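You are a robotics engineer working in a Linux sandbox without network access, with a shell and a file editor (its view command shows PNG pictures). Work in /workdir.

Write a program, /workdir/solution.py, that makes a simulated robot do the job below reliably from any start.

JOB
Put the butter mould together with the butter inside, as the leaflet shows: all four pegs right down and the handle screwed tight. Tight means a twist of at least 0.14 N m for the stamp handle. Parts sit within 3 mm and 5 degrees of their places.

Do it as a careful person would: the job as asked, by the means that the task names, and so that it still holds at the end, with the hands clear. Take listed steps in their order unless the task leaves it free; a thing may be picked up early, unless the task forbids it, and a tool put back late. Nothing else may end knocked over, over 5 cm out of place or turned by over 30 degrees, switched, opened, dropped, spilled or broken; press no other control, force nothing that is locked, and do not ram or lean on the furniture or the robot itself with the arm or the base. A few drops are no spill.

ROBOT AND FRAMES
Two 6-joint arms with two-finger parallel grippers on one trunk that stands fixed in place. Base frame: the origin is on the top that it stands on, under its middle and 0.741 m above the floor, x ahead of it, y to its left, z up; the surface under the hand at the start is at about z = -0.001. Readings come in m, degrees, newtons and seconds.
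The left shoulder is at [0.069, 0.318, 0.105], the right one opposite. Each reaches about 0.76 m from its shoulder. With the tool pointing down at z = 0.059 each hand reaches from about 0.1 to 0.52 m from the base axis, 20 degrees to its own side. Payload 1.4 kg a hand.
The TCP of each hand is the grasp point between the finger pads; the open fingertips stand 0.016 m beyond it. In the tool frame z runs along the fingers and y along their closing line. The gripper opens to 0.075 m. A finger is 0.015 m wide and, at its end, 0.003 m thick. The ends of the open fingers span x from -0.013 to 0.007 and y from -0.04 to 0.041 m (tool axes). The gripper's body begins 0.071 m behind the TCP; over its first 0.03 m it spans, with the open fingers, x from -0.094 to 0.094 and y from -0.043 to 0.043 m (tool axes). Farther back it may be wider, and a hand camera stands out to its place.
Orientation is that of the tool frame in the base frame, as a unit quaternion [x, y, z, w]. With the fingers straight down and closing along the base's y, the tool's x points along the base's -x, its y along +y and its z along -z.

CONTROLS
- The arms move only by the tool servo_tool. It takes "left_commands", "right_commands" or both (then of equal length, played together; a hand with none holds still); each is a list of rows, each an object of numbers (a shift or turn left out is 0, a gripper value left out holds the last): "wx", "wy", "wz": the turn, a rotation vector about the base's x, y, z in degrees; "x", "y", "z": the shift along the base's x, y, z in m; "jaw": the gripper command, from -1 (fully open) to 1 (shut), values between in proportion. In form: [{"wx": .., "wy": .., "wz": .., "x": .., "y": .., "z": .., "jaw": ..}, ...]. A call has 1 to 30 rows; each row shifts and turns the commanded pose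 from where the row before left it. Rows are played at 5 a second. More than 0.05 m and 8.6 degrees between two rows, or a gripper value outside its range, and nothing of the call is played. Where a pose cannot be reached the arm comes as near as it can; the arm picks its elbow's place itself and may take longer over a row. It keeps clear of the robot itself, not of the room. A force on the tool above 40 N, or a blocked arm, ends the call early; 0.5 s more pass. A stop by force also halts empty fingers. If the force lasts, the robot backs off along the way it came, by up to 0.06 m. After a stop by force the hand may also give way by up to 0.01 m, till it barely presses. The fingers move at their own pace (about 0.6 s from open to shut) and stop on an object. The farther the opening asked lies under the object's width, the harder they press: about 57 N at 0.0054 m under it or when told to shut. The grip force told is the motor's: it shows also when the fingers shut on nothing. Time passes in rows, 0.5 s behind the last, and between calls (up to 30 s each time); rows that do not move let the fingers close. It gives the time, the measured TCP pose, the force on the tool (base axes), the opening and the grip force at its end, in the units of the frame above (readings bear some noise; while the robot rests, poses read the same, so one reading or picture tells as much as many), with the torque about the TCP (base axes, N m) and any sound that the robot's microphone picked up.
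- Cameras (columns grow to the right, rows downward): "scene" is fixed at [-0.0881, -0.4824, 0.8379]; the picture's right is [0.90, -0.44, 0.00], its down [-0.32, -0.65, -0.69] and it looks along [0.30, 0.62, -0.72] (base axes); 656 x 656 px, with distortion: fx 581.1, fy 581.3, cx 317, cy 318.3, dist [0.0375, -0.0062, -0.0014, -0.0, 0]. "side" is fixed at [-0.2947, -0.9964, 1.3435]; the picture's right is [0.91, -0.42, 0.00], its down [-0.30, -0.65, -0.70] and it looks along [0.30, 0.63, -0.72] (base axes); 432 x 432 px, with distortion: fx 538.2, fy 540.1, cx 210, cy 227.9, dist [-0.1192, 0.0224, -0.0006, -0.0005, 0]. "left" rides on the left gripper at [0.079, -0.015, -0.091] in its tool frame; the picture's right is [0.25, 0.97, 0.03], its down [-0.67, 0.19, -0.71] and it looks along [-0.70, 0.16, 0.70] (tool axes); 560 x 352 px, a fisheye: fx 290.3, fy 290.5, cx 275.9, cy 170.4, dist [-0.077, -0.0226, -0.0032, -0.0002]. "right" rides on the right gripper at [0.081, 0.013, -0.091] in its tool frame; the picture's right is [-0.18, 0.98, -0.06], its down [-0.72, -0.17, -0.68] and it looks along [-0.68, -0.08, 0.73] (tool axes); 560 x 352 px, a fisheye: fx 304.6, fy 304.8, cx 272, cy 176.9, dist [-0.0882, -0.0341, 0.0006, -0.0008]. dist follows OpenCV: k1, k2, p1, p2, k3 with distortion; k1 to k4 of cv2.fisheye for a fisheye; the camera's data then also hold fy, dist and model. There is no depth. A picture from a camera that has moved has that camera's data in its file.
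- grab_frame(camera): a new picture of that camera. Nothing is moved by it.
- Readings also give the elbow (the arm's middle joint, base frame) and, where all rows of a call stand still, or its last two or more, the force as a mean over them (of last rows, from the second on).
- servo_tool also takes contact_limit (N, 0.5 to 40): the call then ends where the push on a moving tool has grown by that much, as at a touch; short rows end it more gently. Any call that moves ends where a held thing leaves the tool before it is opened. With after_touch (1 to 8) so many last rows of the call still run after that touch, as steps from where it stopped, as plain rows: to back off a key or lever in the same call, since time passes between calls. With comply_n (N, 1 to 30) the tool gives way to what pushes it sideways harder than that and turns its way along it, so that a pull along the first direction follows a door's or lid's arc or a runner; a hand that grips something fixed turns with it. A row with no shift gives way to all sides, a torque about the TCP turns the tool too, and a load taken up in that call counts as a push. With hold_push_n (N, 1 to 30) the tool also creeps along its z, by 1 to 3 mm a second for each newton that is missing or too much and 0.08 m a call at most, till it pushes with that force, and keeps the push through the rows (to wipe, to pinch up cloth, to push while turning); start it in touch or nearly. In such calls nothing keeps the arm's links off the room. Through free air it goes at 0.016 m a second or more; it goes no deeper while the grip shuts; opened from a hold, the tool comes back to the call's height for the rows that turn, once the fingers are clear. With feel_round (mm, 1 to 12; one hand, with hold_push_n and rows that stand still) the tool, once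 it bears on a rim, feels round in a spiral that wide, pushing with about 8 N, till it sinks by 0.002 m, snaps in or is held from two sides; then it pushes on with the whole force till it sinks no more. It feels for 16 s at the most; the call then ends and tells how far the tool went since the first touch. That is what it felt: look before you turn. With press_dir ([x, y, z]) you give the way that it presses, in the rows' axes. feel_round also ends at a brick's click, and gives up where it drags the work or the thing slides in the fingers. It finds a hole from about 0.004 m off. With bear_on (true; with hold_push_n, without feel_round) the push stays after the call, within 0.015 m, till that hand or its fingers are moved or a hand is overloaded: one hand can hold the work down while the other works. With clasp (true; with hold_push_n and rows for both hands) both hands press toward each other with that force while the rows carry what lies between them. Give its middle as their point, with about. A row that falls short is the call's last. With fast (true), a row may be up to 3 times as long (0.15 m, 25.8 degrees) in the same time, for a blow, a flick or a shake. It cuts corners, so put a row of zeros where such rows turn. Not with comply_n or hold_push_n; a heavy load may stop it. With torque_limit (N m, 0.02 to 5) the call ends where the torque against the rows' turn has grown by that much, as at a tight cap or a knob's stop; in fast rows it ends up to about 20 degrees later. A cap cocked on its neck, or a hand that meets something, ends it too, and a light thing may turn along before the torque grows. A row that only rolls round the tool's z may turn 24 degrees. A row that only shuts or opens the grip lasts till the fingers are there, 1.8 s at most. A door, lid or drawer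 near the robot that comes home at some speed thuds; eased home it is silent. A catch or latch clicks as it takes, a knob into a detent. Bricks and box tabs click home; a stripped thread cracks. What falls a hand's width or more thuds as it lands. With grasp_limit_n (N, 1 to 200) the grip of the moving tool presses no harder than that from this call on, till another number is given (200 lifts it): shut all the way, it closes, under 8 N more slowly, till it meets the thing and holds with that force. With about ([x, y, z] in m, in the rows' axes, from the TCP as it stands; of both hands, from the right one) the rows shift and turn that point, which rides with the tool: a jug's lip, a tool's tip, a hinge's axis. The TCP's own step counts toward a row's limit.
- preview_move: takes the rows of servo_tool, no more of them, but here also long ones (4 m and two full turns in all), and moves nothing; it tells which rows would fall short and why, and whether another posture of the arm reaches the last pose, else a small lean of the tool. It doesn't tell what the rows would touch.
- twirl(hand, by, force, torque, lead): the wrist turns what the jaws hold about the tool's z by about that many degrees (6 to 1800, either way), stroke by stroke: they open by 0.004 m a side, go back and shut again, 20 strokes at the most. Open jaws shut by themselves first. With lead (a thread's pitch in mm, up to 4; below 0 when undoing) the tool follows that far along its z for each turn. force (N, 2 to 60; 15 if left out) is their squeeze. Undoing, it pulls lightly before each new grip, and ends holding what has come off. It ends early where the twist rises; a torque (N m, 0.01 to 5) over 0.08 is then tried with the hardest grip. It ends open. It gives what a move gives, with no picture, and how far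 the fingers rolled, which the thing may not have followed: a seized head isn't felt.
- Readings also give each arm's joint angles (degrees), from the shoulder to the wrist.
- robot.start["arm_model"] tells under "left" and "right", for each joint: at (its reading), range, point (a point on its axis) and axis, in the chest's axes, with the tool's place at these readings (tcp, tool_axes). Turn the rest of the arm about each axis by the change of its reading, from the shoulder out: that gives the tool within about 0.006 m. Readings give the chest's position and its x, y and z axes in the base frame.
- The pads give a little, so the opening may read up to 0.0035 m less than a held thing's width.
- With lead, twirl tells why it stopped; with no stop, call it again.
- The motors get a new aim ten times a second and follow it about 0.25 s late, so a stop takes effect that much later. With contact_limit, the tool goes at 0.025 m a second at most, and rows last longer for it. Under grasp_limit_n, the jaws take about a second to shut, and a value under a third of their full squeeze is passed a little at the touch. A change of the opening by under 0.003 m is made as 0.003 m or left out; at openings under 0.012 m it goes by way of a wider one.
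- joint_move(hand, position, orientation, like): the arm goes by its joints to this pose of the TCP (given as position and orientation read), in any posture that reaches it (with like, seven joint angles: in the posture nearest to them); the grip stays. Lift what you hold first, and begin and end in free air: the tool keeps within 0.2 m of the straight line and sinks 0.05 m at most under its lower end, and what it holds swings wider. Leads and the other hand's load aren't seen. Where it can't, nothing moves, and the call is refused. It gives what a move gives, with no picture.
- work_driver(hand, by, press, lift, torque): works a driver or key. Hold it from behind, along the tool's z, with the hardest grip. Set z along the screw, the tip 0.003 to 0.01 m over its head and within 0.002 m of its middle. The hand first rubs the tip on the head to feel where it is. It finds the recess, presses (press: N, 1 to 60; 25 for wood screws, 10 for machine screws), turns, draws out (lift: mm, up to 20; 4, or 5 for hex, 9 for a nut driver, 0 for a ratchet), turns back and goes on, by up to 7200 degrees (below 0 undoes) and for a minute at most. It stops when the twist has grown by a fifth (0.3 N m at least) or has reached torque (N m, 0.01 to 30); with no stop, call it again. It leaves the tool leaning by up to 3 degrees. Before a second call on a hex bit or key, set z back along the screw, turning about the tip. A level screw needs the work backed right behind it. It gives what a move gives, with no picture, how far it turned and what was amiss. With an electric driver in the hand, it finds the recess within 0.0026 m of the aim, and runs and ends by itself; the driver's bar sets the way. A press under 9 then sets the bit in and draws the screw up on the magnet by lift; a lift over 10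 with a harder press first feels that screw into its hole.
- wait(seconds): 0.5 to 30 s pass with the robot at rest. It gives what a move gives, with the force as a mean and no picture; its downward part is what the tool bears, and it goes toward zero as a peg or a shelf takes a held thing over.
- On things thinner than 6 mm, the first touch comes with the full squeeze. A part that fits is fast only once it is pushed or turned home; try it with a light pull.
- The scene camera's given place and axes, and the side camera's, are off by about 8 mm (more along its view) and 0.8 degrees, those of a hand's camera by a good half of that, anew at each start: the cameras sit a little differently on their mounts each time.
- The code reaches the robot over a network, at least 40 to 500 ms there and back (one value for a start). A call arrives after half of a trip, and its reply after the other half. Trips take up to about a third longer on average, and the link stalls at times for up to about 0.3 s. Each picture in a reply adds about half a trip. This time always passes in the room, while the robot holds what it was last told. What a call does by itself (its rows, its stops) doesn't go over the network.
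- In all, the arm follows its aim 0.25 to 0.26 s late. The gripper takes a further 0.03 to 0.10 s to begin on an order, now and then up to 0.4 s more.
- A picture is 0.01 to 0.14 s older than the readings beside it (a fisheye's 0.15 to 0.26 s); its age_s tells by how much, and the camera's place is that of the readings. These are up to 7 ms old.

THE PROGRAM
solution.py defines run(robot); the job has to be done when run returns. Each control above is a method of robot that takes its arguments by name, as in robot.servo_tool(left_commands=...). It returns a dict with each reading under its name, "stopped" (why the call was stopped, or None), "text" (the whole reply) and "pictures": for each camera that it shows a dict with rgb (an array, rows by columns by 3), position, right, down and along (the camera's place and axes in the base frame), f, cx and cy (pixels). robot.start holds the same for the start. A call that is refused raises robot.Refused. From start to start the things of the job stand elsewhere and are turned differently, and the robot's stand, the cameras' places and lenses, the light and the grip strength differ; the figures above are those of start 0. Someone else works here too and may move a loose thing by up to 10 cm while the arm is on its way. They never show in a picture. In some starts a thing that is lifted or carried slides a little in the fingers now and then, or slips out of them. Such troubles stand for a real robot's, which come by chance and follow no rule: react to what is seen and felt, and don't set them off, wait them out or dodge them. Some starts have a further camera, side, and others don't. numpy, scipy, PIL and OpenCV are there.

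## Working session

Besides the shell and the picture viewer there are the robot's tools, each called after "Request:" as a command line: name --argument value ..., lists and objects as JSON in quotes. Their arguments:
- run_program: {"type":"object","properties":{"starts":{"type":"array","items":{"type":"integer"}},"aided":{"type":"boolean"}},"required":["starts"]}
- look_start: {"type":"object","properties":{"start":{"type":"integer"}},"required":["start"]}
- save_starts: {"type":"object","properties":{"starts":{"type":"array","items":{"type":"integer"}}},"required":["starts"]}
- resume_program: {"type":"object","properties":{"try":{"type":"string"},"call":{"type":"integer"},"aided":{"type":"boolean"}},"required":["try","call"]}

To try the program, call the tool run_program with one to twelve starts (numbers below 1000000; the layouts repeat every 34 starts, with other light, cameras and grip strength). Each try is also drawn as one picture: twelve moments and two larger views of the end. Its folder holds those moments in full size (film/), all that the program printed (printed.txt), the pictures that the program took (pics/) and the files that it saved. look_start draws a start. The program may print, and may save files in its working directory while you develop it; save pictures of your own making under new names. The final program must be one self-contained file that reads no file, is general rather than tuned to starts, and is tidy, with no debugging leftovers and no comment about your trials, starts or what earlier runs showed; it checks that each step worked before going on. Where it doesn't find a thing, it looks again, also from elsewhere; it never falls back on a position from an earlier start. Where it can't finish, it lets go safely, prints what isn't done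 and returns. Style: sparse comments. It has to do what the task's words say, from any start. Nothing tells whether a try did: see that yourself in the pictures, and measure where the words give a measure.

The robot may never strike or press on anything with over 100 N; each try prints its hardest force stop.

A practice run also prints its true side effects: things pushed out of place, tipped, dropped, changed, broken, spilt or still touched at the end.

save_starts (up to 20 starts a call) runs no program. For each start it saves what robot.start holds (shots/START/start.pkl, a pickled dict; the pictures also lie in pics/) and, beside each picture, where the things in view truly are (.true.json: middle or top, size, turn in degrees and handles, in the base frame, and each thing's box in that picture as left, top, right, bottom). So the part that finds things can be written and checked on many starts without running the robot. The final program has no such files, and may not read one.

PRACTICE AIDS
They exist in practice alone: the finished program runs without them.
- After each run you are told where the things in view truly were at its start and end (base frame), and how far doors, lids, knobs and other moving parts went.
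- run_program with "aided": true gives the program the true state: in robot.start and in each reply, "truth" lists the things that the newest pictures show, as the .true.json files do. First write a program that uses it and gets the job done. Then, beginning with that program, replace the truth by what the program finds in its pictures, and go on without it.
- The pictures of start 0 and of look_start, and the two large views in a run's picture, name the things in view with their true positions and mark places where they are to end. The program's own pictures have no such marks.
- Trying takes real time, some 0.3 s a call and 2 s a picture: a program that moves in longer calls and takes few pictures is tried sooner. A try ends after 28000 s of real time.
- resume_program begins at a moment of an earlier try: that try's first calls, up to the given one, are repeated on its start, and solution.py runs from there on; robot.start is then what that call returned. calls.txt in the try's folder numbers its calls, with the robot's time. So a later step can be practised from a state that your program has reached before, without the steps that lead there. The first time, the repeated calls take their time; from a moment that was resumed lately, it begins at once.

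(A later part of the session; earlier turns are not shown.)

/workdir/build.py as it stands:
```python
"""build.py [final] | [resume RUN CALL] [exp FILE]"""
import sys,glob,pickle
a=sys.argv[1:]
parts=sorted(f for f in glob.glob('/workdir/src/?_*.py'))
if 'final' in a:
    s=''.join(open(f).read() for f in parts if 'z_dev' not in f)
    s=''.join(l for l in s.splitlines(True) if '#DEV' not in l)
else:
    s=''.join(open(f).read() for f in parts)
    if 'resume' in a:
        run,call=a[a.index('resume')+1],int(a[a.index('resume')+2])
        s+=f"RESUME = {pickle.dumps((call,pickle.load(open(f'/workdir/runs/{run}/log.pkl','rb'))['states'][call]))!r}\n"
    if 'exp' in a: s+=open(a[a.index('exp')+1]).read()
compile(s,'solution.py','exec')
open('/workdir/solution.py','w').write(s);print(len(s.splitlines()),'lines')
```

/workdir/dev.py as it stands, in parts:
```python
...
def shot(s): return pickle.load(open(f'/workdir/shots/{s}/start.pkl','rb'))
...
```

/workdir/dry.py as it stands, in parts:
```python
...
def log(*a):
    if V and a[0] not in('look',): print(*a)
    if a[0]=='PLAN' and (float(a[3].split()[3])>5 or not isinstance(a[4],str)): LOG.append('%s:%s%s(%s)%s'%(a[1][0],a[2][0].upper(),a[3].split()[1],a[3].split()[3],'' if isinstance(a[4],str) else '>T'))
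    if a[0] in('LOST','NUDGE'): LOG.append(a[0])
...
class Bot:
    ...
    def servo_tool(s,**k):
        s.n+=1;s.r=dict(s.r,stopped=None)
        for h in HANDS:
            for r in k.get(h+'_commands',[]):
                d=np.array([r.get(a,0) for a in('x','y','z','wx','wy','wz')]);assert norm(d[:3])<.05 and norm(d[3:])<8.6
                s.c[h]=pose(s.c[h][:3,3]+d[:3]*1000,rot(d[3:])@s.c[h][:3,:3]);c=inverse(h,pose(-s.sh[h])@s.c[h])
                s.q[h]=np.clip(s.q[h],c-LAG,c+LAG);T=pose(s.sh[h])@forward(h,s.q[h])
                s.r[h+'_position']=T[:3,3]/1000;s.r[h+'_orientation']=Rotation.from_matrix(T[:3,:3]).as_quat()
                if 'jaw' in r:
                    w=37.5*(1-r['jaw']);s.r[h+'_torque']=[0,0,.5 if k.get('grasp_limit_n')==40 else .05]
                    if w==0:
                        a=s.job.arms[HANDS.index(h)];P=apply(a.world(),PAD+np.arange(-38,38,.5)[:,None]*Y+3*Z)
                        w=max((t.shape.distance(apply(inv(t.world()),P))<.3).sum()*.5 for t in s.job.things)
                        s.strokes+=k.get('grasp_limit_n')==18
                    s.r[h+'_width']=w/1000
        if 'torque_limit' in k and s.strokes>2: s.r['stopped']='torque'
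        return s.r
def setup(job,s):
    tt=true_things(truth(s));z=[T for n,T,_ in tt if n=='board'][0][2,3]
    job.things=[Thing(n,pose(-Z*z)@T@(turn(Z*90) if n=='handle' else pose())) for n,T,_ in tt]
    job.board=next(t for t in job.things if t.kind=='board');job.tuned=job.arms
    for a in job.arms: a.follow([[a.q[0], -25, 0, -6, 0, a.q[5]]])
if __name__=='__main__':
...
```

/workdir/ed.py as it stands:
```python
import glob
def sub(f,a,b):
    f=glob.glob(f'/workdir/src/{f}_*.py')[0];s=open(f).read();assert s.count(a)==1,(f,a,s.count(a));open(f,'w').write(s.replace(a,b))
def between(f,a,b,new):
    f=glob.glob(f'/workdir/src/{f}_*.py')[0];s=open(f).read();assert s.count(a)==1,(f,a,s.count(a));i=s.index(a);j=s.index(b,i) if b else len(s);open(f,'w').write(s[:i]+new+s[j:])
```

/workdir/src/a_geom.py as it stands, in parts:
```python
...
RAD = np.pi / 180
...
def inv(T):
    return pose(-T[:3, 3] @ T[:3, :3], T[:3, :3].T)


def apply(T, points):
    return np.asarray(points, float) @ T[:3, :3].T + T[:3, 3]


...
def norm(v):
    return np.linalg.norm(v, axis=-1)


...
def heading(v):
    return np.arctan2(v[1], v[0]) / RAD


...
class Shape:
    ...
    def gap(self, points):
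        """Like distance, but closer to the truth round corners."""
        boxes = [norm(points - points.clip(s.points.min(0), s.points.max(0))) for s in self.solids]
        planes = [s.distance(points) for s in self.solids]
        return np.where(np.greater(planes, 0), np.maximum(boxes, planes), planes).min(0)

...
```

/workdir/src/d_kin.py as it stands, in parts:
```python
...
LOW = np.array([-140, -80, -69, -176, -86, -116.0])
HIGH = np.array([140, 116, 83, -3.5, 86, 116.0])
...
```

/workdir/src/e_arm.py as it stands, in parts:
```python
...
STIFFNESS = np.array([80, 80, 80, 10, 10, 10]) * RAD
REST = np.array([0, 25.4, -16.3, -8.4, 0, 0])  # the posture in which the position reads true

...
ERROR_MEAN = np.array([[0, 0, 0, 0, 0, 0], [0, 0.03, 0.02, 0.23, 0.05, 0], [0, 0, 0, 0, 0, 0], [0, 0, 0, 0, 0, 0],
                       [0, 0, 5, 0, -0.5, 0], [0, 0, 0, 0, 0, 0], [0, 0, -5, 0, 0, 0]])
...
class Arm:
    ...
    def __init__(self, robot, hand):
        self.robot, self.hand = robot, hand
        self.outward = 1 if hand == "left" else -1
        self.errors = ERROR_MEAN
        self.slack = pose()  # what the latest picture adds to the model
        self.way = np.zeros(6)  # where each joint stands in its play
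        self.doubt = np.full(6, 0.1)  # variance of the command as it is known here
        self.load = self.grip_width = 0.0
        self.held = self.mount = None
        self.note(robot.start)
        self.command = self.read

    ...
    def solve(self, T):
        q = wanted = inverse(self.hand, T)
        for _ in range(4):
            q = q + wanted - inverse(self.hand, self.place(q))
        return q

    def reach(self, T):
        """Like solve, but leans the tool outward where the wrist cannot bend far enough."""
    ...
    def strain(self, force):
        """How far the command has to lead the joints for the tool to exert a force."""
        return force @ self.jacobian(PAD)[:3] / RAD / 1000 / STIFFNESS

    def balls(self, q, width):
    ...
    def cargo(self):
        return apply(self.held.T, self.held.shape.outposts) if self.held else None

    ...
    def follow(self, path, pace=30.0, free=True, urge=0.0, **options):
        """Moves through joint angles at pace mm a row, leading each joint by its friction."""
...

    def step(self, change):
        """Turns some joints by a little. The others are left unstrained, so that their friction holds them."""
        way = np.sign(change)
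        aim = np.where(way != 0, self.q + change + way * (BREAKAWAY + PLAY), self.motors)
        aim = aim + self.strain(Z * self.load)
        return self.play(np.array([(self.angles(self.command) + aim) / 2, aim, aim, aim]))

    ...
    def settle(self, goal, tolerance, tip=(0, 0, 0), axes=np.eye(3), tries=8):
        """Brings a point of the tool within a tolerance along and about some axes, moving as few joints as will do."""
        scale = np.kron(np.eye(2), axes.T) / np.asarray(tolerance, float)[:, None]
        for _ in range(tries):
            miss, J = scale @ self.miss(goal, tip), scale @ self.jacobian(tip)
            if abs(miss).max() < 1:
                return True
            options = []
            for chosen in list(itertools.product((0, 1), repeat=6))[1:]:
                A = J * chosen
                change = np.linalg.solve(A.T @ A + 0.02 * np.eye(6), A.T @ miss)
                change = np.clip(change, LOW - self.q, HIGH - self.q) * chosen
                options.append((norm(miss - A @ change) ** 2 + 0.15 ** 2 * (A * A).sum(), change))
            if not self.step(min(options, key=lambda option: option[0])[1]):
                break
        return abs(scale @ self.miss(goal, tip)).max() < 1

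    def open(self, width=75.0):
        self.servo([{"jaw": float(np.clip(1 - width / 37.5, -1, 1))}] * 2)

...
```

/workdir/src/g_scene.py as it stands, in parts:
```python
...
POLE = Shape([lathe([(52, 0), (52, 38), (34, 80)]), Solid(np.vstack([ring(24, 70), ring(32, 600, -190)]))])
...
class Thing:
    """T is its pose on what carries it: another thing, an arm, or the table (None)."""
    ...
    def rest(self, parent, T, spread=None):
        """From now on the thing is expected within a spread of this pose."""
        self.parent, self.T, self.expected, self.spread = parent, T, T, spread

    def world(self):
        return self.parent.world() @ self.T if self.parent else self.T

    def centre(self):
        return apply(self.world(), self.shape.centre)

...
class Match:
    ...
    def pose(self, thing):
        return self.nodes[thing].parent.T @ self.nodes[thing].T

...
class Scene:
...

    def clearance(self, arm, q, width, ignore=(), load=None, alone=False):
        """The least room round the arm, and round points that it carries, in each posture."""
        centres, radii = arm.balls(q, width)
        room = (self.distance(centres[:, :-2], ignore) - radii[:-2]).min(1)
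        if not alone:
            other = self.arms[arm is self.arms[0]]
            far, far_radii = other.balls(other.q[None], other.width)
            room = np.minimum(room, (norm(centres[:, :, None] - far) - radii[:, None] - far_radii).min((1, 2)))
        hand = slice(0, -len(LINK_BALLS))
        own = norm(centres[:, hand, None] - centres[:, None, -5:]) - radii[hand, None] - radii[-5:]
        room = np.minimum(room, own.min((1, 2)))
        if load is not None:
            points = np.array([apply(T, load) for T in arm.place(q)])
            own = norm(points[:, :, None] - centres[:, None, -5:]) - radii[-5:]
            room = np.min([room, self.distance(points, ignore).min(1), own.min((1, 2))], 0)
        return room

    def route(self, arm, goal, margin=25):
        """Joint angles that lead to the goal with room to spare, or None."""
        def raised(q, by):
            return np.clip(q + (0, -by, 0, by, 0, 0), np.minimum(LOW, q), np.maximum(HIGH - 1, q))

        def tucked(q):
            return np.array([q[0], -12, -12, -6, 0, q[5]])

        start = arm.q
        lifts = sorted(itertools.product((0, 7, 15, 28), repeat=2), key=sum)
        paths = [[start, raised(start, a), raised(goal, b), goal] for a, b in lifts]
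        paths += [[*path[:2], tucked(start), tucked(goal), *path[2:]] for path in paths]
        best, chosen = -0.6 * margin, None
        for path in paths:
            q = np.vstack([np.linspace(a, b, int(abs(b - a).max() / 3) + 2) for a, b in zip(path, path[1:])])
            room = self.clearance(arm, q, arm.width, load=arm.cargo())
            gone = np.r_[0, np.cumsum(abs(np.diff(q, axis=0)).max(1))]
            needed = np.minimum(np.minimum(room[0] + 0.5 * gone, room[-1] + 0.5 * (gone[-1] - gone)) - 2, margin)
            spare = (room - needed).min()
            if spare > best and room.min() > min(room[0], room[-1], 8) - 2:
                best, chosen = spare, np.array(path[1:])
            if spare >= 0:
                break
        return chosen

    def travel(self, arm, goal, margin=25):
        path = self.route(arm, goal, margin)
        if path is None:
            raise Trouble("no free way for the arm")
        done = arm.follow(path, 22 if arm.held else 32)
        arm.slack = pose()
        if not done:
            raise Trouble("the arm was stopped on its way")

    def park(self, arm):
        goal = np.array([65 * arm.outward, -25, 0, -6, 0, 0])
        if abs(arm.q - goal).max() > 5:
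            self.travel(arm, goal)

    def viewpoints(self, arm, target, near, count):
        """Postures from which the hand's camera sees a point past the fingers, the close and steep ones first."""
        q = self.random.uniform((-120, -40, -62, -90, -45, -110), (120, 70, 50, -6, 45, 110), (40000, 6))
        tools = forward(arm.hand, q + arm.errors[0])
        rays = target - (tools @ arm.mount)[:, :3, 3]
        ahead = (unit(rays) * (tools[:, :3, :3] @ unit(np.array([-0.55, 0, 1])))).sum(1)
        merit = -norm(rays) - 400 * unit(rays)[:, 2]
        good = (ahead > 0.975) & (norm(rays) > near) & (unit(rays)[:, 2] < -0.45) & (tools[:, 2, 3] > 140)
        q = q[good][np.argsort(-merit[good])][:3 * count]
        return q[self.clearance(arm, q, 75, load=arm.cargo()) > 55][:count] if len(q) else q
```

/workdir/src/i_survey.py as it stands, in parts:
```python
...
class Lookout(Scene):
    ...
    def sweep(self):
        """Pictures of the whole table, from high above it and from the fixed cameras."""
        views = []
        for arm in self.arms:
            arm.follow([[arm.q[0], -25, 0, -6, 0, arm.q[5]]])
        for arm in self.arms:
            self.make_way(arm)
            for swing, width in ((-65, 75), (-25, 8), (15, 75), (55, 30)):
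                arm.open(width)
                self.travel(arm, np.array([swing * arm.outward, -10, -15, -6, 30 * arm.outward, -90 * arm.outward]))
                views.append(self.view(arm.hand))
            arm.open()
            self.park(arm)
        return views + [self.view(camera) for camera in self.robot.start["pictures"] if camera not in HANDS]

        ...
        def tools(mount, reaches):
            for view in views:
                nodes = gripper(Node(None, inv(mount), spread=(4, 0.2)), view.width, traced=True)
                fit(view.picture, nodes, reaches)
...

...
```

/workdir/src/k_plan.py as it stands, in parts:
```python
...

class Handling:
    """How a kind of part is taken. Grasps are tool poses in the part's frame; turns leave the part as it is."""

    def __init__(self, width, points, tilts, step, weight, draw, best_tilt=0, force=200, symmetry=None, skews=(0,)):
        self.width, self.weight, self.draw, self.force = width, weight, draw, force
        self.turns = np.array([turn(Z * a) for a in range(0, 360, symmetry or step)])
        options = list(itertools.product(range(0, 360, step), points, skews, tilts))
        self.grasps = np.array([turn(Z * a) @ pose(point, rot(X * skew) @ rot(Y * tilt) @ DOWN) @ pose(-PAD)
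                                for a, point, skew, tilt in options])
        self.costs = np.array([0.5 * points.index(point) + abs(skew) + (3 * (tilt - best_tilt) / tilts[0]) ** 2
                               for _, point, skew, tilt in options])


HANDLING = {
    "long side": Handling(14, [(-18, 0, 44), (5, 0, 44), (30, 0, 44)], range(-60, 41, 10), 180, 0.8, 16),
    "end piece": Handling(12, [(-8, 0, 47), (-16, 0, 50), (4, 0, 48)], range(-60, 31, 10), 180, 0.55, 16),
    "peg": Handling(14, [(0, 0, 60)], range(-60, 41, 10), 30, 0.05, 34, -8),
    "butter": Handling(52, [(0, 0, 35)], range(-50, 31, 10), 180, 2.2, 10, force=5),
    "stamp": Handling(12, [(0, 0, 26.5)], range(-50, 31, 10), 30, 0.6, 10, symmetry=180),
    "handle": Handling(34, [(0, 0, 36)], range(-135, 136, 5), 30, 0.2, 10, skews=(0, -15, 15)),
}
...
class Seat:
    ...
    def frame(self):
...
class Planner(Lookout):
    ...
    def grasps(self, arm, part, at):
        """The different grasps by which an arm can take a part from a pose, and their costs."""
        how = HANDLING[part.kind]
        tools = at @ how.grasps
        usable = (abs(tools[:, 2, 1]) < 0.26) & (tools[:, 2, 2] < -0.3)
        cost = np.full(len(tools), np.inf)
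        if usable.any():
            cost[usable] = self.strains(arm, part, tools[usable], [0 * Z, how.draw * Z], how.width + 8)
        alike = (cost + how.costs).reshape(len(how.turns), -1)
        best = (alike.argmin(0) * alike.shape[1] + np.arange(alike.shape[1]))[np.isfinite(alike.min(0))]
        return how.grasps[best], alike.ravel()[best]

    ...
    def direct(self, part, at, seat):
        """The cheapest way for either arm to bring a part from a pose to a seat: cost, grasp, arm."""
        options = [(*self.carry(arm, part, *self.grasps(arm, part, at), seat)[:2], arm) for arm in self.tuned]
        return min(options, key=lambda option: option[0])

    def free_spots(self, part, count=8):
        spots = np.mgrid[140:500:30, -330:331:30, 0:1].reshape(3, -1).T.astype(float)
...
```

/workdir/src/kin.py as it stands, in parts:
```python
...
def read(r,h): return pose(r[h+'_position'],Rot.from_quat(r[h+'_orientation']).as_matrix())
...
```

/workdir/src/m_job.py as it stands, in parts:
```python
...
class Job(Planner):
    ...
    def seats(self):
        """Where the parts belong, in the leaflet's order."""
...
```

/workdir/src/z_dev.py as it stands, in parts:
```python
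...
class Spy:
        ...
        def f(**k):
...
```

```bash
cd /workdir && cat > why.py <<'EOF'
"""why.py START KIND: why grasps fail"""
__name__='x';exec(open('dry.py').read())
np.set_printoptions(precision=0)
s=int(sys.argv[1]);kind=sys.argv[2]
bot=Bot(shot(s));job=bot.job=Job(bot);setup(job,s)
for seat in job.seats():
    if seat.kind==kind: break
    P=[t for t in job.things if t.kind==seat.kind and not t.parent] or [Thing(seat.kind,pose())]
    seat.part=P[0];P[0].rest(seat.base,seat.T)
part=[t for t in job.things if t.kind==kind][0];how=HANDLING[kind]
print(part.centre(),'yaw %.0f'%heading(part.T[:,0]),'board',job.board.centre(),'%.0f'%heading(job.board.T[:,0]))
def blocker(a,q,w):
    c,r=a.balls(q[None],w);o=[]
    for n,sh,T in [(t.kind,t.shape,t.world()) for t in job.things if t is not part]+[('pole',POLE,pose())]:
        d=sh.gap(apply(inv(T),c[0,:-2]))-r[:-2];o.append((d.min(),n,d.argmin()))
    d=c[0,:-2,2]-r[:-2];o.append((d.min(),'table',d.argmin()))
    return '%.0f(%.0f %s b%d)'%(job.clearance(a,q[None],w,[part],alone=True)[0],*min(o))
for a in job.arms:
  for where,tools in(('pick',part.T@how.grasps),('put',pose(Z*seat.fall)@seat.frame()@seat.T@how.grasps)):
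    if where not in sys.argv: continue
    for T in tools:
        if abs(T[2,1])>.26 or T[2,2]>-.3: continue
        q=a.solve(T)
        if (np.minimum(q-LOW,HIGH-q)>-4).all(): print(a.hand,where,'tilt %.0f'%(np.arcsin(-T[2,0])/RAD),q,blocker(a,q,how.width+8),blocker(a,a.reach(pose(Z*60)@T),how.width+8))
EOF
python3 why.py 15 butter pick put; python3 why.py 28 butter pick put; python3 why.py 30 butter pick put; python3 why.py 0 butter pick; python3 why.py 1 handle pick | head -14
```

```text
[420. -67.  22.] yaw -112 board [397. 208.  18.] -105
left pick tilt 50 [-34.  48. -25. -37. -49. -72.] 0(0 board b36) 39(39 end piece b36)
left pick tilt 40 [-37.  49. -32. -30. -39. -71.] 20(20 board b36) 42(42 peg b36)
left pick tilt 30 [-40.  53. -41. -22. -29. -69.] 24(24 table b13) 50(50 peg b36)
left pick tilt 20 [-43.  60. -55. -12. -19. -67.] 24(24 table b13) 62(62 peg b36)
left pick tilt -0 [-41.  61. -57.  -4.  -0. 109.] 26(26 table b0) 78(79 table b13)
left pick tilt -10 [-38.  54. -42. -15. -10. 106.] 27(27 table b0) 71(71 peg b23)
left pick tilt -20 [-35.  51. -33. -23. -20. 104.] 27(27 table b1) 69(69 peg b23)
left pick tilt -30 [-32.  50. -27. -29. -30. 102.] 26(26 board b23) 60(60 peg b31)
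left put tilt 50 [   2.   27.   -6.   -2.  -47. -115.] 10(10 long side b0) 62(62 long side b0)
left put tilt 40 [  -2.   22.   -4.   -8.  -39. -106.] 10(10 long side b0) 65(65 long side b0)
left put tilt 30 [ -7.  19.  -3. -12. -30. -99.] 10(10 long side b0) 67(67 long side b0)
left put tilt 20 [-12.  18.  -2. -14. -20. -93.] 11(11 long side b0) 69(69 long side b0)
left put tilt 10 [-17.  17.  -2. -16. -10. -88.] 11(11 long side b0) 70(70 long side b0)
left put tilt -0 [-22.  18.  -2. -16.  -0. -83.] 12(12 long side b0) 71(71 long side b0)
left put tilt -10 [-27.  20.  -2. -16.  10. -78.] 13(13 long side b0) 72(72 long side b0)
left put tilt -20 [-31.  22.  -2. -14.  19. -73.] 14(14 long side b1) 72(72 long side b1)
left put tilt -30 [-34.  26.  -3. -12.  28. -68.] 12(12 peg b9) 67(67 peg b8)
left put tilt 50 [-32.  27.  -7.  -1.  47. 115.] 10(10 long side b13) 62(62 long side b13)
left put tilt 40 [-28.  23.  -5.  -7.  39. 107.] 10(10 long side b13) 64(64 long side b13)
left put tilt 30 [-23.  20.  -3. -11.  29. 100.] 10(10 long side b13) 67(67 long side b13)
left put tilt 20 [-19.  18.  -2. -14.  20.  94.] 11(11 long side b13) 68(68 long side b13)
left put tilt 10 [-13.  17.  -2. -16.  10.  88.] 11(11 long side b13) 70(70 long side b13)
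left put tilt -0 [ -9.  18.  -1. -16.  -0.  84.] 12(12 long side b13) 71(71 long side b13)
left put tilt -10 [ -4.  19.  -1. -16. -10.  79.] 13(13 long side b13) 72(72 long side b13)
left put tilt -20 [  0.  22.  -2. -15. -19.  74.] 14(14 long side b14) 72(72 long side b14)
left put tilt -30 [  4.  26.  -2. -13. -28.  68.] 12(12 peg b22) 67(67 peg b21)
right pick tilt 50 [ 23.  15.  31. -86.  33.  33.] 16(16 table b36) 74(74 stamp b36)
right pick tilt 40 [ 26.  18.  21. -71.  26.  35.] 24(24 table b13) 78(84 table b13)
right pick tilt 30 [ 29.  22.  10. -57.  19.  35.] 24(24 table b13) 78(84 table b13)
right pick tilt 20 [ 31.  29.  -1. -44.  12.  35.] 24(24 table b13) 78(84 table b0)
right pick tilt 10 [ 34.  37. -14. -31.   6.  34.] 25(25 table b13) 78(85 table b0)
right pick tilt -0 [ 36.  46. -30. -16.   0.  32.] 26(26 table b0) 78(85 table b13)
right put tilt 50 [ 53.  44. -30. -63.  17.  15.] 10(10 long side b0) 64(64 peg b36)
[ 426. -109.   22.] yaw 67 board [292. 214.  18.] -96
left pick tilt -20 [-38.  64. -58. -12. -20. 106.] 27(27 table b1) 78(80 tile b14)
left pick tilt -30 [-36.  60. -44. -23. -30. 105.] 27(27 table b1) 78(81 tile b14)
left pick tilt 50 [-37.  56. -41. -32. -48. -68.] 17(17 table b36) 69(69 peg b43)
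left pick tilt 40 [-40.  61. -54. -21. -38. -68.] 24(24 table b13) 49(49 peg b43)
left put tilt 50 [   4.   -1.   28.  -14.  -49. -106.] 10(10 long side b0) 68(68 peg b36)
left put tilt 40 [ -2.  -5.  27. -18. -40. -96.] 10(10 long side b0) 70(70 long side b0)
left put tilt 30 [ -8.  -7.  26. -21. -30. -87.] 10(10 long side b0) 70(70 long side b13)
left put tilt 20 [-16.  -7.  25. -21. -20. -80.] 11(11 long side b0) 71(71 long side b13)
left put tilt 10 [-23.  -5.  23. -21. -10. -73.] 11(11 long side b0) 71(71 long side b0)
left put tilt -0 [-29.  -2.  21. -19.  -0. -67.] 12(12 long side b0) 72(72 long side b0)
left put tilt -10 [-35.   2.  19. -16.   8. -61.] 13(13 long side b0) 73(73 long side b0)
left put tilt -20 [-39.   8.  17. -13.  16. -55.] 14(14 long side b1) 71(71 long side b1)
left put tilt -30 [-43.  14.  15.  -9.  23. -49.] 12(12 peg b9) 69(69 peg b8)
left put tilt 30 [-31.   3.  17.  -6.  27. 118.] 10(10 long side b13) 64(64 long side b13)
left put tilt 20 [-25.  -2.  20. -12.  19. 110.] 11(11 long side b13) 67(67 long side b13)
left put tilt 10 [-18.  -5.  23. -16.  10. 102.] 11(11 long side b13) 70(70 long side b13)
left put tilt -0 [-11.  -6.  25. -19.  -0.  95.] 12(12 long side b13) 72(72 long side b0)
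left put tilt -10 [ -4.  -6.  27. -20. -10.  88.] 13(13 long side b13) 73(73 long side b0)
left put tilt -20 [  3.  -4.  29. -21. -20.  81.] 14(14 long side b14) 74(74 long side b14)
left put tilt -30 [  8.  -1.  30. -21. -29.  74.] 12(12 peg b22) 69(69 peg b21)
right pick tilt 50 [ 16.  13.  32. -82.  37.  38.] 15(15 table b36) 75(75 table b36)
right pick tilt 40 [ 19.  16.  23. -69.  29.  40.] 24(24 table b13) 78(80 tile b13)
right pick tilt 30 [ 23.  20.  14. -56.  21.  40.] 24(24 table b13) 78(80 tile b13)
right pick tilt 20 [ 26.  26.   3. -44.  13.  40.] 24(24 table b13) 78(81 tile b13)
right pick tilt 10 [ 28.  33.  -8. -32.   6.  38.] 25(25 table b13) 78(81 tile b13)
right pick tilt -0 [ 31.  41. -22. -20.   0.  36.] 26(26 table b0) 78(82 tile b13)
right pick tilt -10 [ 33.  52. -38.  -6.  -5.  34.] 27(27 table b0) 78(79 tile b13)
right put tilt 50 [ 61.  32. -10. -70.  17.  15.] 10(10 long side b13) 63(63 peg b36)
right put tilt 40 [ 63.  40. -29. -50.  14.  16.] 10(10 long side b0) 70(70 long side b0)
[ 536. -620.   22.] yaw -118 board [ 365. -200.   18.] -45
left put tilt 50 [-61.  36. -17. -69.  12.  11.] 10(10 long side b13) 65(65 peg b36)
left put tilt 40 [-61.  47. -40. -46.  10.  12.] 10(10 long side b0) 69(69 long side b13)
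right put tilt 50 [ 37.   3.  24. -35. -49. -78.] 10(10 long side b0) 63(63 peg b36)
right put tilt 40 [ 32.   3.  20. -33. -39. -73.] 10(10 long side b0) 70(70 long side b0)
right put tilt 30 [ 27.   4.  16. -30. -28. -69.] 10(10 long side b0) 70(70 long side b0)
right put tilt 20 [ 21.   7.  11. -26. -18. -65.] 11(11 long side b0) 71(71 long side b13)
right put tilt 10 [ 16.  11.   6. -22.  -9. -61.] 11(11 long side b0) 71(71 long side b13)
right put tilt -0 [ 12.  16.   1. -17.   0. -57.] 12(12 long side b0) 72(72 long side b0)
right put tilt -10 [  8.  21.  -4. -11.   8. -53.] 13(13 long side b0) 70(70 long side b0)
right put tilt -20 [  5.  27.  -9.  -5.  15. -48.] 14(14 long side b1) 68(68 long side b0)
right put tilt 10 [ 20.  11.   6. -13.   9. 116.] 11(11 long side b13) 69(69 long side b13)
right put tilt -0 [ 25.   8.  11. -18.   0. 110.] 12(12 long side b13) 72(72 long side b13)
right put tilt -10 [ 30.   5.  16. -24.  -9. 105.] 13(13 long side b13) 73(73 long side b13)
right put tilt -20 [ 35.   4.  20. -28. -19. 100.] 14(14 long side b14) 74(74 long side b14)
right put tilt -30 [ 40.   5.  24. -32. -30.  96.] 12(12 peg b22) 69(69 peg b21)
[  36. -106.   22.] yaw -159 board [268. 194.  18.] -89
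left pick tilt 50 [-78.  24.  13. -48. -50. -75.] 5(5 peg holder b36) 43(43 peg holder b36)
left pick tilt 40 [-82.  24.   9. -44. -39. -73.] 14(14 peg holder b36) 43(43 pole b0)
left pick tilt 30 [-86.  25.   4. -40. -29. -70.] 23(23 pole b4) 42(42 pole b29)
left pick tilt 20 [-91.  28.  -1. -35. -19. -67.] 23(23 pole b2) 38(38 pole b29)
left pick tilt 10 [-95.  31.  -7. -29. -10. -64.] 23(23 pole b2) 38(38 pole b29)
left pick tilt -0 [-98.  36. -13. -23.  -0. -61.] 23(23 pole b2) 37(37 pole b26)
left pick tilt -10 [-102.   42.  -21.  -16.    8.  -57.] 14(14 pole b40) 26(26 pole b40)
left pick tilt -20 [-105.   49.  -30.   -8.   16.  -53.] -7(-7 pole b40) 11(11 pole b39)
left pick tilt 20 [-96.  36. -15. -13.  17. 118.] 23(23 pole b15) 31(31 pole b28)
left pick tilt 10 [-92.  32.  -7. -21.   9. 113.] 23(23 pole b15) 41(41 pole b28)
left pick tilt -0 [-88.  28.  -1. -28.  -1. 109.] 23(23 pole b15) 44(44 pole b13)
left pick tilt -10 [-84.  27.   4. -33. -10. 105.] 23(23 pole b15) 44(44 pole b14)
left pick tilt -20 [-80.  26.   8. -39. -20. 101.] 23(23 pole b15) 44(44 pole b16)
left pick tilt -30 [-76.  27.  12. -43. -30.  98.] 22(22 peg holder b10) 43(43 pole b16)
right pick tilt 20 [ 91. -10.  44. -26.  19. 111.] 23(23 pole b2) 38(38 pole b29)
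right pick tilt 10 [100. -14.  46. -30.  10. 101.] 3(3 pole b37) 20(20 pole b37)
right pick tilt -0 [109. -15.  48. -33.   0.  92.] -11(-11 pole b37) -0(-0 pole b37)
right pick tilt -10 [118. -14.  49. -35. -10.  83.] 1(1 pole b37) -1(-1 pole b37)
right pick tilt -20 [126. -10.  50. -35. -19.  74.] 23(23 pole b2) 20(20 pole b37)
right pick tilt -30 [132.  -3.  49. -35. -27.  66.] 23(23 pole b2) 39(39 pole b26)
right pick tilt 50 [ 128.   -4.   47.  -25.  -47. -115.] 13(13 table b36) 32(32 pole b37)
right pick tilt 40 [ 120.  -11.   48.  -30.  -39. -102.] 10(10 pole b37) 4(4 pole b37)
right pick tilt 30 [112. -15.  48. -33. -30. -91.] -10(-10 pole b37) -4(-4 pole b37)
right pick tilt 20 [103. -16.  48. -35. -19. -81.] -3(-3 pole b37) 14(14 pole b37)
right pick tilt 10 [ 94. -14.  46. -35.  -9. -73.] 23(23 pole b15) 41(41 pole b28)
right pick tilt -0 [ 86. -10.  44. -34.   1. -65.] 23(23 pole b15) 44(44 pole b13)
right pick tilt -10 [ 79.  -5.  42. -32.   9. -58.] 23(23 pole b15) 44(44 pole b14)
right pick tilt -20 [ 74.   3.  39. -29.  16. -51.] 23(23 pole b15) 44(44 pole b16)
right pick tilt -30 [ 69.  11.  36. -25.  22. -44.] 22(22 peg holder b10) 43(43 pole b16)
[561. 132.  16.] yaw -42 board [430. 249.  18.] -120
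left pick tilt 70 [  -9.   31.   32. -130.  -31.  -12.] -51(-51 table b36) -23(-23 long side b36)
left pick tilt 65 [ -10.   30.   28. -120.  -29.  -15.] -40(-40 table b36) -19(-19 long side b36)
left pick tilt 60 [ -11.   29.   24. -110.  -27.  -17.] -28(-28 table b36) -20(-20 butter b36)
left pick tilt 55 [ -11.   30.   19. -100.  -25.  -19.] -19(-19 board b36) -21(-21 butter b36)
left pick tilt 50 [-12.  31.  14. -90. -22. -20.] -24(-24 board b36) -21(-21 stamp b36)
left pick tilt 45 [-13.  32.   8. -81. -20. -21.] -22(-22 board b36) -21(-21 stamp b36)
left pick tilt 40 [-14.  35.   1. -72. -18. -22.] -20(-20 butter b36) -9(-9 stamp b36)
left pick tilt 35 [-15.  38.  -6. -63. -15. -23.] -19(-19 long side b36) 3(3 stamp b36)
left pick tilt 30 [-16.  41. -14. -54. -13. -23.] -22(-22 long side b36) 14(14 stamp b36)
left pick tilt 25 [-16.  46. -23. -45. -11. -23.] -27(-27 long side b36) 24(24 stamp b36)
left pick tilt 20 [-17.  51. -34. -35.  -8. -24.] -19(-19 long side b36) 35(35 stamp b36)
left pick tilt 15 [-18.  59. -49. -24.  -6. -23.] -8(-8 long side b36) 42(42 stamp b36)
left pick tilt 70 [  -5.   35.   23. -117.  -48.  -22.] -51(-51 table b36) -23(-23 long side b36)
```

```bash
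cd /workdir && cat > e1.py <<'EOF'
from ed import *
sub('e','''REST = np.array(''','''TUCKED = np.array([0, -10, -15, -6, 0, 0.0])
REST = np.array(''')
sub('e','''        self.errors = ERROR_MEAN
        self.slack''','''        self.parking = TUCKED + (65 * self.outward, 0, 0, 0, 0, 0)
        self.errors = ERROR_MEAN
        self.slack''')
between('g','        if not alone:','        hand = slice','''        other = self.arms[arm is self.arms[0]]
        far, far_radii = other.balls((other.parking if parked else other.q)[None], other.width)
        room = np.minimum(room, (norm(centres[:, :, None] - far) - radii[:, None] - far_radii).min((1, 2)))
''')
sub('g','alone=False','parked=False')
sub('k','alone=True','parked=True')
sub('g','return np.array([q[0], -12, -12, -6, 0, q[5]])','return TUCKED + q * (1, 0, 0, 0, 0, 1)')
between('g','        goal = np.array([65 * arm.outward','    def viewpoints','''        if abs(arm.q - arm.parking).max() > 5:
            self.travel(arm, arm.parking)

''')
sub('i','arm.follow([[arm.q[0], -25, 0, -6, 0, arm.q[5]]])','arm.follow([TUCKED + arm.q * (1, 0, 0, 0, 0, 1)])')
sub('i','np.array([swing * arm.outward, -10, -15, -6, 30 * arm.outward, -90 * arm.outward])','TUCKED + arm.outward * np.array([swing, 0, 0, 0, 30, -90])')
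sub('k','skews=(0, -15, 15))','skews=(0, -15, 15, -30, 30))')
sub('k','2.2, 10, force=5)','2.2, 10, force=5, skews=(0, -10, 10, -20, 20))')
sub('k','0.5 * points.index(point) + abs(skew) + ','0.5 * points.index(point) + ASKEW * bool(skew) + abs(skew) / 3 + ')
sub('k','''(abs(tools[:, 2, 1]) < 0.26)''','''(abs(tools[:, 2, 1]) < 0.35)''')
sub('k','''        return min(options, key=lambda option: option[0])

    def free''','''        cost, grasp, arm = min(options, key=lambda option: option[0])
        return cost if cost < ASKEW else np.inf, grasp, arm

    def free''')
sub('k','''class Handling:''','''ASKEW = 100  # the cost of a grasp that is only good for moving a part to a better place


class Handling:''')
EOF
python3 e1.py; sed -i 's/alone=True/parked=True/' why.py; sed -i 's/\[\[a.q\[0\], -25, 0, -6, 0, a.q\[5\]\]\]/[TUCKED+a.q*(1,0,0,0,0,1)]/' dry.py; python3 dry.py 0 1 30 16; python3 dry.py -v 15 | tail -32 | cut -c1-150
```

```text
0 calls 231 pics 81 6s
1 l:L50(8.8) l:L50(9.1) e:L40(6.6) e:L40(6.3) TROUBLE no hand can take the handle['work:277', 'fill:168', 'fetch:67'] calls 239 pics 78 4s
30 b:R-0(109.0)>T h:R100(9.3)>T calls 254 pics 87 30s
16 h:L-75(7.7)>T TROUBLE no free way for the arm['fetch:69', 'pick:28', 'travel:188'] calls 204 pics 73 21s
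settled [-0.24  0.24 32.88 -0.62  0.03  0.8 ] 
pecked [-0.37 -0.9  23.59 -2.03  0.17  0.8 ] [-0.1, 0.0, -0.6] 
  push [-0.03 -0.11 -0.03  0.01 -0.    0.  ] [0. 0. 0. 0. 0. 0.] [-0.1, 0.0, -0.6]
  push [-0.09 -0.21 -0.04  0.02 -0.   -0.02] [0. 0. 0. 0. 0. 0.] [-0.1, 0.0, -0.6]
  push [-0.15 -0.31 -0.04  0.03 -0.   -0.04] [0. 0. 0. 0. 0. 0.] [-0.1, 0.0, -0.6]
pushed [-0.31  0.07 -2.46  0.   -0.03  0.04]
RESULT peg True 0.90 [-0.31  0.07 -0.    0.    0.    0.  ] 
PLAN butter left tilt -10 cost 1.7 direct
part 0.90/0 c0.90 
part 0.90/0 c0.90 
gripped 52.5 0.0 [ 0.26  0.08  0.    0.01 -0.04  0.02]
settled [-3.18  1.12 60.11 -0.2   1.03  0.21] 
settled [-3.17  1.12 60.1  -0.2   1.03  0.21] 
  push [-0.55 -1.26 -3.93 -0.25  0.58 -0.1 ] [ 0.    0.3   0.    0.   -0.38  0.  ] [-0.1, 0.0, -0.6]
pecked [-3.19  1.07 57.99  0.4   0.91  0.21] [-0.1, 0.0, -0.6] 
settled [-2.13  0.77 60.19 -0.01  0.63 -0.26] 
settled [-2.12  0.76 60.19 -0.01  0.63 -0.26] 
  push [-1.15 -2.13 -2.2  -0.52  0.35 -0.1 ] [ 0.   0.   0.   0.  -0.5  0. ] [-0.1, 0.0, -0.6]
pecked [-3.06  1.3  56.3   0.2   0.91 -0.03] [-0.1, 0.0, -0.6] 
settled [-3.5   0.61 59.64 -0.01  1.06  0.28] 
settled [-3.5   0.61 59.64 -0.01  1.06  0.28] 
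  push [-1.41 -2.44 -4.58 -0.73  0.81  0.04] [ 0.    0.3   0.    0.   -0.82  0.  ] [-0.1, 0.0, -0.6]
pecked [-4.71  0.63 52.59  0.59  0.92 -0.04] [-0.1, 0.0, -0.6] 
settled [-3.23  1.71 59.92  0.11  1.02 -0.21] 
settled [-3.23  1.71 59.92  0.11  1.02 -0.21] 
  push [-0.77 -0.83 -1.99 -0.43  0.28  0.1 ] [ 0.    0.    0.    0.   -0.41  0.  ] [-0.1, 0.0, -0.6]
  push [-1.01 -0.94 -2.51 -0.58  0.42  0.2 ] [ 0.    0.    0.    0.   -0.98  0.  ] [-0.1, 0.0, -0.6]
pecked [-2.04  2.32 50.52  0.25  0.67 -0.2 ] [-0.1, 0.0, -0.6] 
RESULT butter False 0.90 [-4.26  1.41 -0.    0.    0.    0.  ] 
RESULT butter False 0.90 [-4.26  1.41 -0.    0.    0.    0.  ] 
RESULT butter False 0.90 [-4.26  1.41 -0.    0.    0.    0.  ] 
15 TROUBLE no hand can take the butter['work:277', 'fill:168', 'fetch:67'] calls 233 pics 73 5s
```

```bash
cd /workdir && cat > e1.py <<'EOF'
from ed import *
sub('e','''    def step(self, change):''','''    def step(self, change, urge=0.0):''')
sub('e','''aim = aim + self.strain(Z * self.load)''','''aim = aim + self.strain(Z * self.load) + urge''')
sub('e','''        for _ in range(tries):
            miss, J''','''        urge = np.zeros(6)
        for _ in range(tries):
            miss, J''')
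sub('e','''            if not self.step(min(options, key=lambda option: option[0])[1]):
                break
''','''            before, change = self.q, min(options, key=lambda option: option[0])[1]
            if not self.step(change, urge):
                break
            short = before + change - self.q
            urge = (urge + 0.5 * short * (abs(short) > 0.25)).clip(-0.7, 0.7)
''')
EOF
python3 e1.py; sed -i 's/c=inverse(h,pose(-s.sh\[h\])@s.c\[h\])$/c=inverse(h,pose(-s.sh[h])@s.c[h]);A=s.job.arms[HANDS.index(h)];c=c-A.strain(Z*A.load)/' dry.py; python3 why.py 1 handle pick | grep -E "tilt (1[0-9]|2[0-9]) "; python3 dry.py -v 16 | tail -8 | cut -c1-150
```

```text
left pick tilt 25 [-16.  46. -23. -45. -11. -23.] -27(-27 long side b36) 24(24 stamp b36)
left pick tilt 20 [-17.  51. -34. -35.  -8. -24.] -19(-19 long side b36) 35(35 stamp b36)
left pick tilt 15 [-18.  59. -49. -24.  -6. -23.] -8(-8 long side b36) 42(42 stamp b36)
left pick tilt 25 [-15.  49. -30. -38. -18. -39.] -19(-19 long side b36) 28(28 stamp b36)
left pick tilt 20 [-16.  54. -41. -29. -14. -39.] -14(-14 long side b36) 38(38 stamp b36)
left pick tilt 15 [-17.  62. -55. -18. -11. -38.] -4(-4 long side b36) 44(44 stamp b36)
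left pick tilt 25 [-18.  44. -20. -49.  -3.  -9.] -20(-20 end piece b36) 14(14 peg b36)
left pick tilt 20 [-18.  50. -31. -38.  -2.  -9.] -20(-20 end piece b36) 24(24 peg b36)
left pick tilt 15 [-18.  57. -46. -26.  -1.  -9.] -10(-10 end piece b36) 32(32 peg b36)
left pick tilt 26 [-14.  55. -41. -26. -23. -55.] -7(-7 end piece b36) 27(27 peg b36)
left pick tilt 21 [-16.  60. -51. -18. -19. -54.] -3(-3 end piece b36) 33(33 peg b36)
left pick tilt 26 [-19.  44. -20. -49.   5.   6.] -11(-11 long side b36) 11(11 peg b36)
left pick tilt 21 [-19.  49. -31. -39.   5.   6.] -8(-8 peg b36) 22(22 peg b36)
left pick tilt 16 [-19.  57. -46. -27.   4.   6.] -3(-3 peg b36) 31(31 peg b36)
part 0.90/0 c0.90 
part 0.90/0 c0.90 
gripped 33.5 0.1 [ 0.08 -0.12 -0.01  0.    0.   -0.  ]
  push [-0.14 -0.07 -0.   -0.01  0.01 -0.  ] [0. 0. 0. 0. 0. 0.] [-0.1, -0.4, -0.1]
  push [-0.28 -0.13 -0.   -0.01  0.02 -0.  ] [0. 0. 0. 0. 0. 0.] [-0.1, -0.4, -0.1]
pushed [ 0.28  0.13 -2.49  0.01 -0.02  0.  ]
PLAN handle left tilt 50 cost 2.7 direct
16 h:L-75(7.7)>T TROUBLE no free way for the arm['fetch:69', 'pick:28', 'travel:188'] calls 202 pics 73 23s
```

```bash
cd /workdir && cat > e1.py <<'EOF'
from ed import *
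sub('k','skews=(0, -15, 15, -30, 30))','skews=(0, -25, 25, -45, 45))')
sub('g','''        if path is None:
            raise''','''        if path is None:
            log("NOWAY", arm.q, goal, self.clearance(arm, np.array([arm.q, goal]), arm.width, load=arm.cargo()))  #DEV
            raise''')
EOF
python3 e1.py; python3 dry.py 1;  python3 dry.py -v 16 | grep -E "PLAN handle|NOWAY" | cut -c1-150; python3 why.py 16 handle pick | head -3
```

```text
1 l:L50(8.8) l:L50(9.1) e:L40(6.6) e:L40(6.3) h:L-55(122.4)>T calls 225 pics 84 35s
PLAN handle left tilt -75 cost 7.7 [161.57  77.55  14.02]
PLAN handle left tilt 50 cost 2.7 direct
NOWAY [-68.98 -10.85  38.93 -35.93   5.83  38.62] [-107.34  -28.95   59.7   -39.78   33.58 -105.24] [30.45 24.69]
[466. 185.  15.] yaw 21 board [294. 145.  18.] -89
left pick tilt 70 [ -34.   19.   50. -127.   50.   26.] -53(-53 table b36) -21(-21 board b36)
left pick tilt 65 [ -32.   16.   47. -115.   46.   30.] -41(-41 table b36) -21(-21 long side b36)
```

```bash
cd /workdir && cat > e1.py <<'EOF'
from ed import *
sub('g','''        best, chosen = -0.6 * margin, None
''','''        detours = (start + goal) / 2 + self.random.normal((0, -15, 0, 0, 0, 0), (25, 15, 20, 20, 25, 40), (120, 6))
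        paths += [[start, q, goal] for q in detours.clip(LOW + 3, HIGH - 3)]
        best, chosen = -0.6 * margin, None
''')
sub('g','''        for path in paths:
            q = np.vstack''','''        for tried, path in enumerate(paths):
            q = np.vstack''')
sub('g','''            if spare >= 0:
''','''            if best >= -margin * (tried > 30):
''')
EOF
python3 e1.py; python3 build.py; python3 dry.py 16 15 28 8
```

```text
1803 lines
16 h:L-75(7.7)>T TROUBLE no free way for the arm['fetch:69', 'pick:28', 'travel:191'] calls 202 pics 73 28s
15 h:L90(7.2) calls 218 pics 81 6s
28 calls 235 pics 81 8s
8 b:R30(5.5) h:L85(6.7) calls 224 pics 81 6s
```

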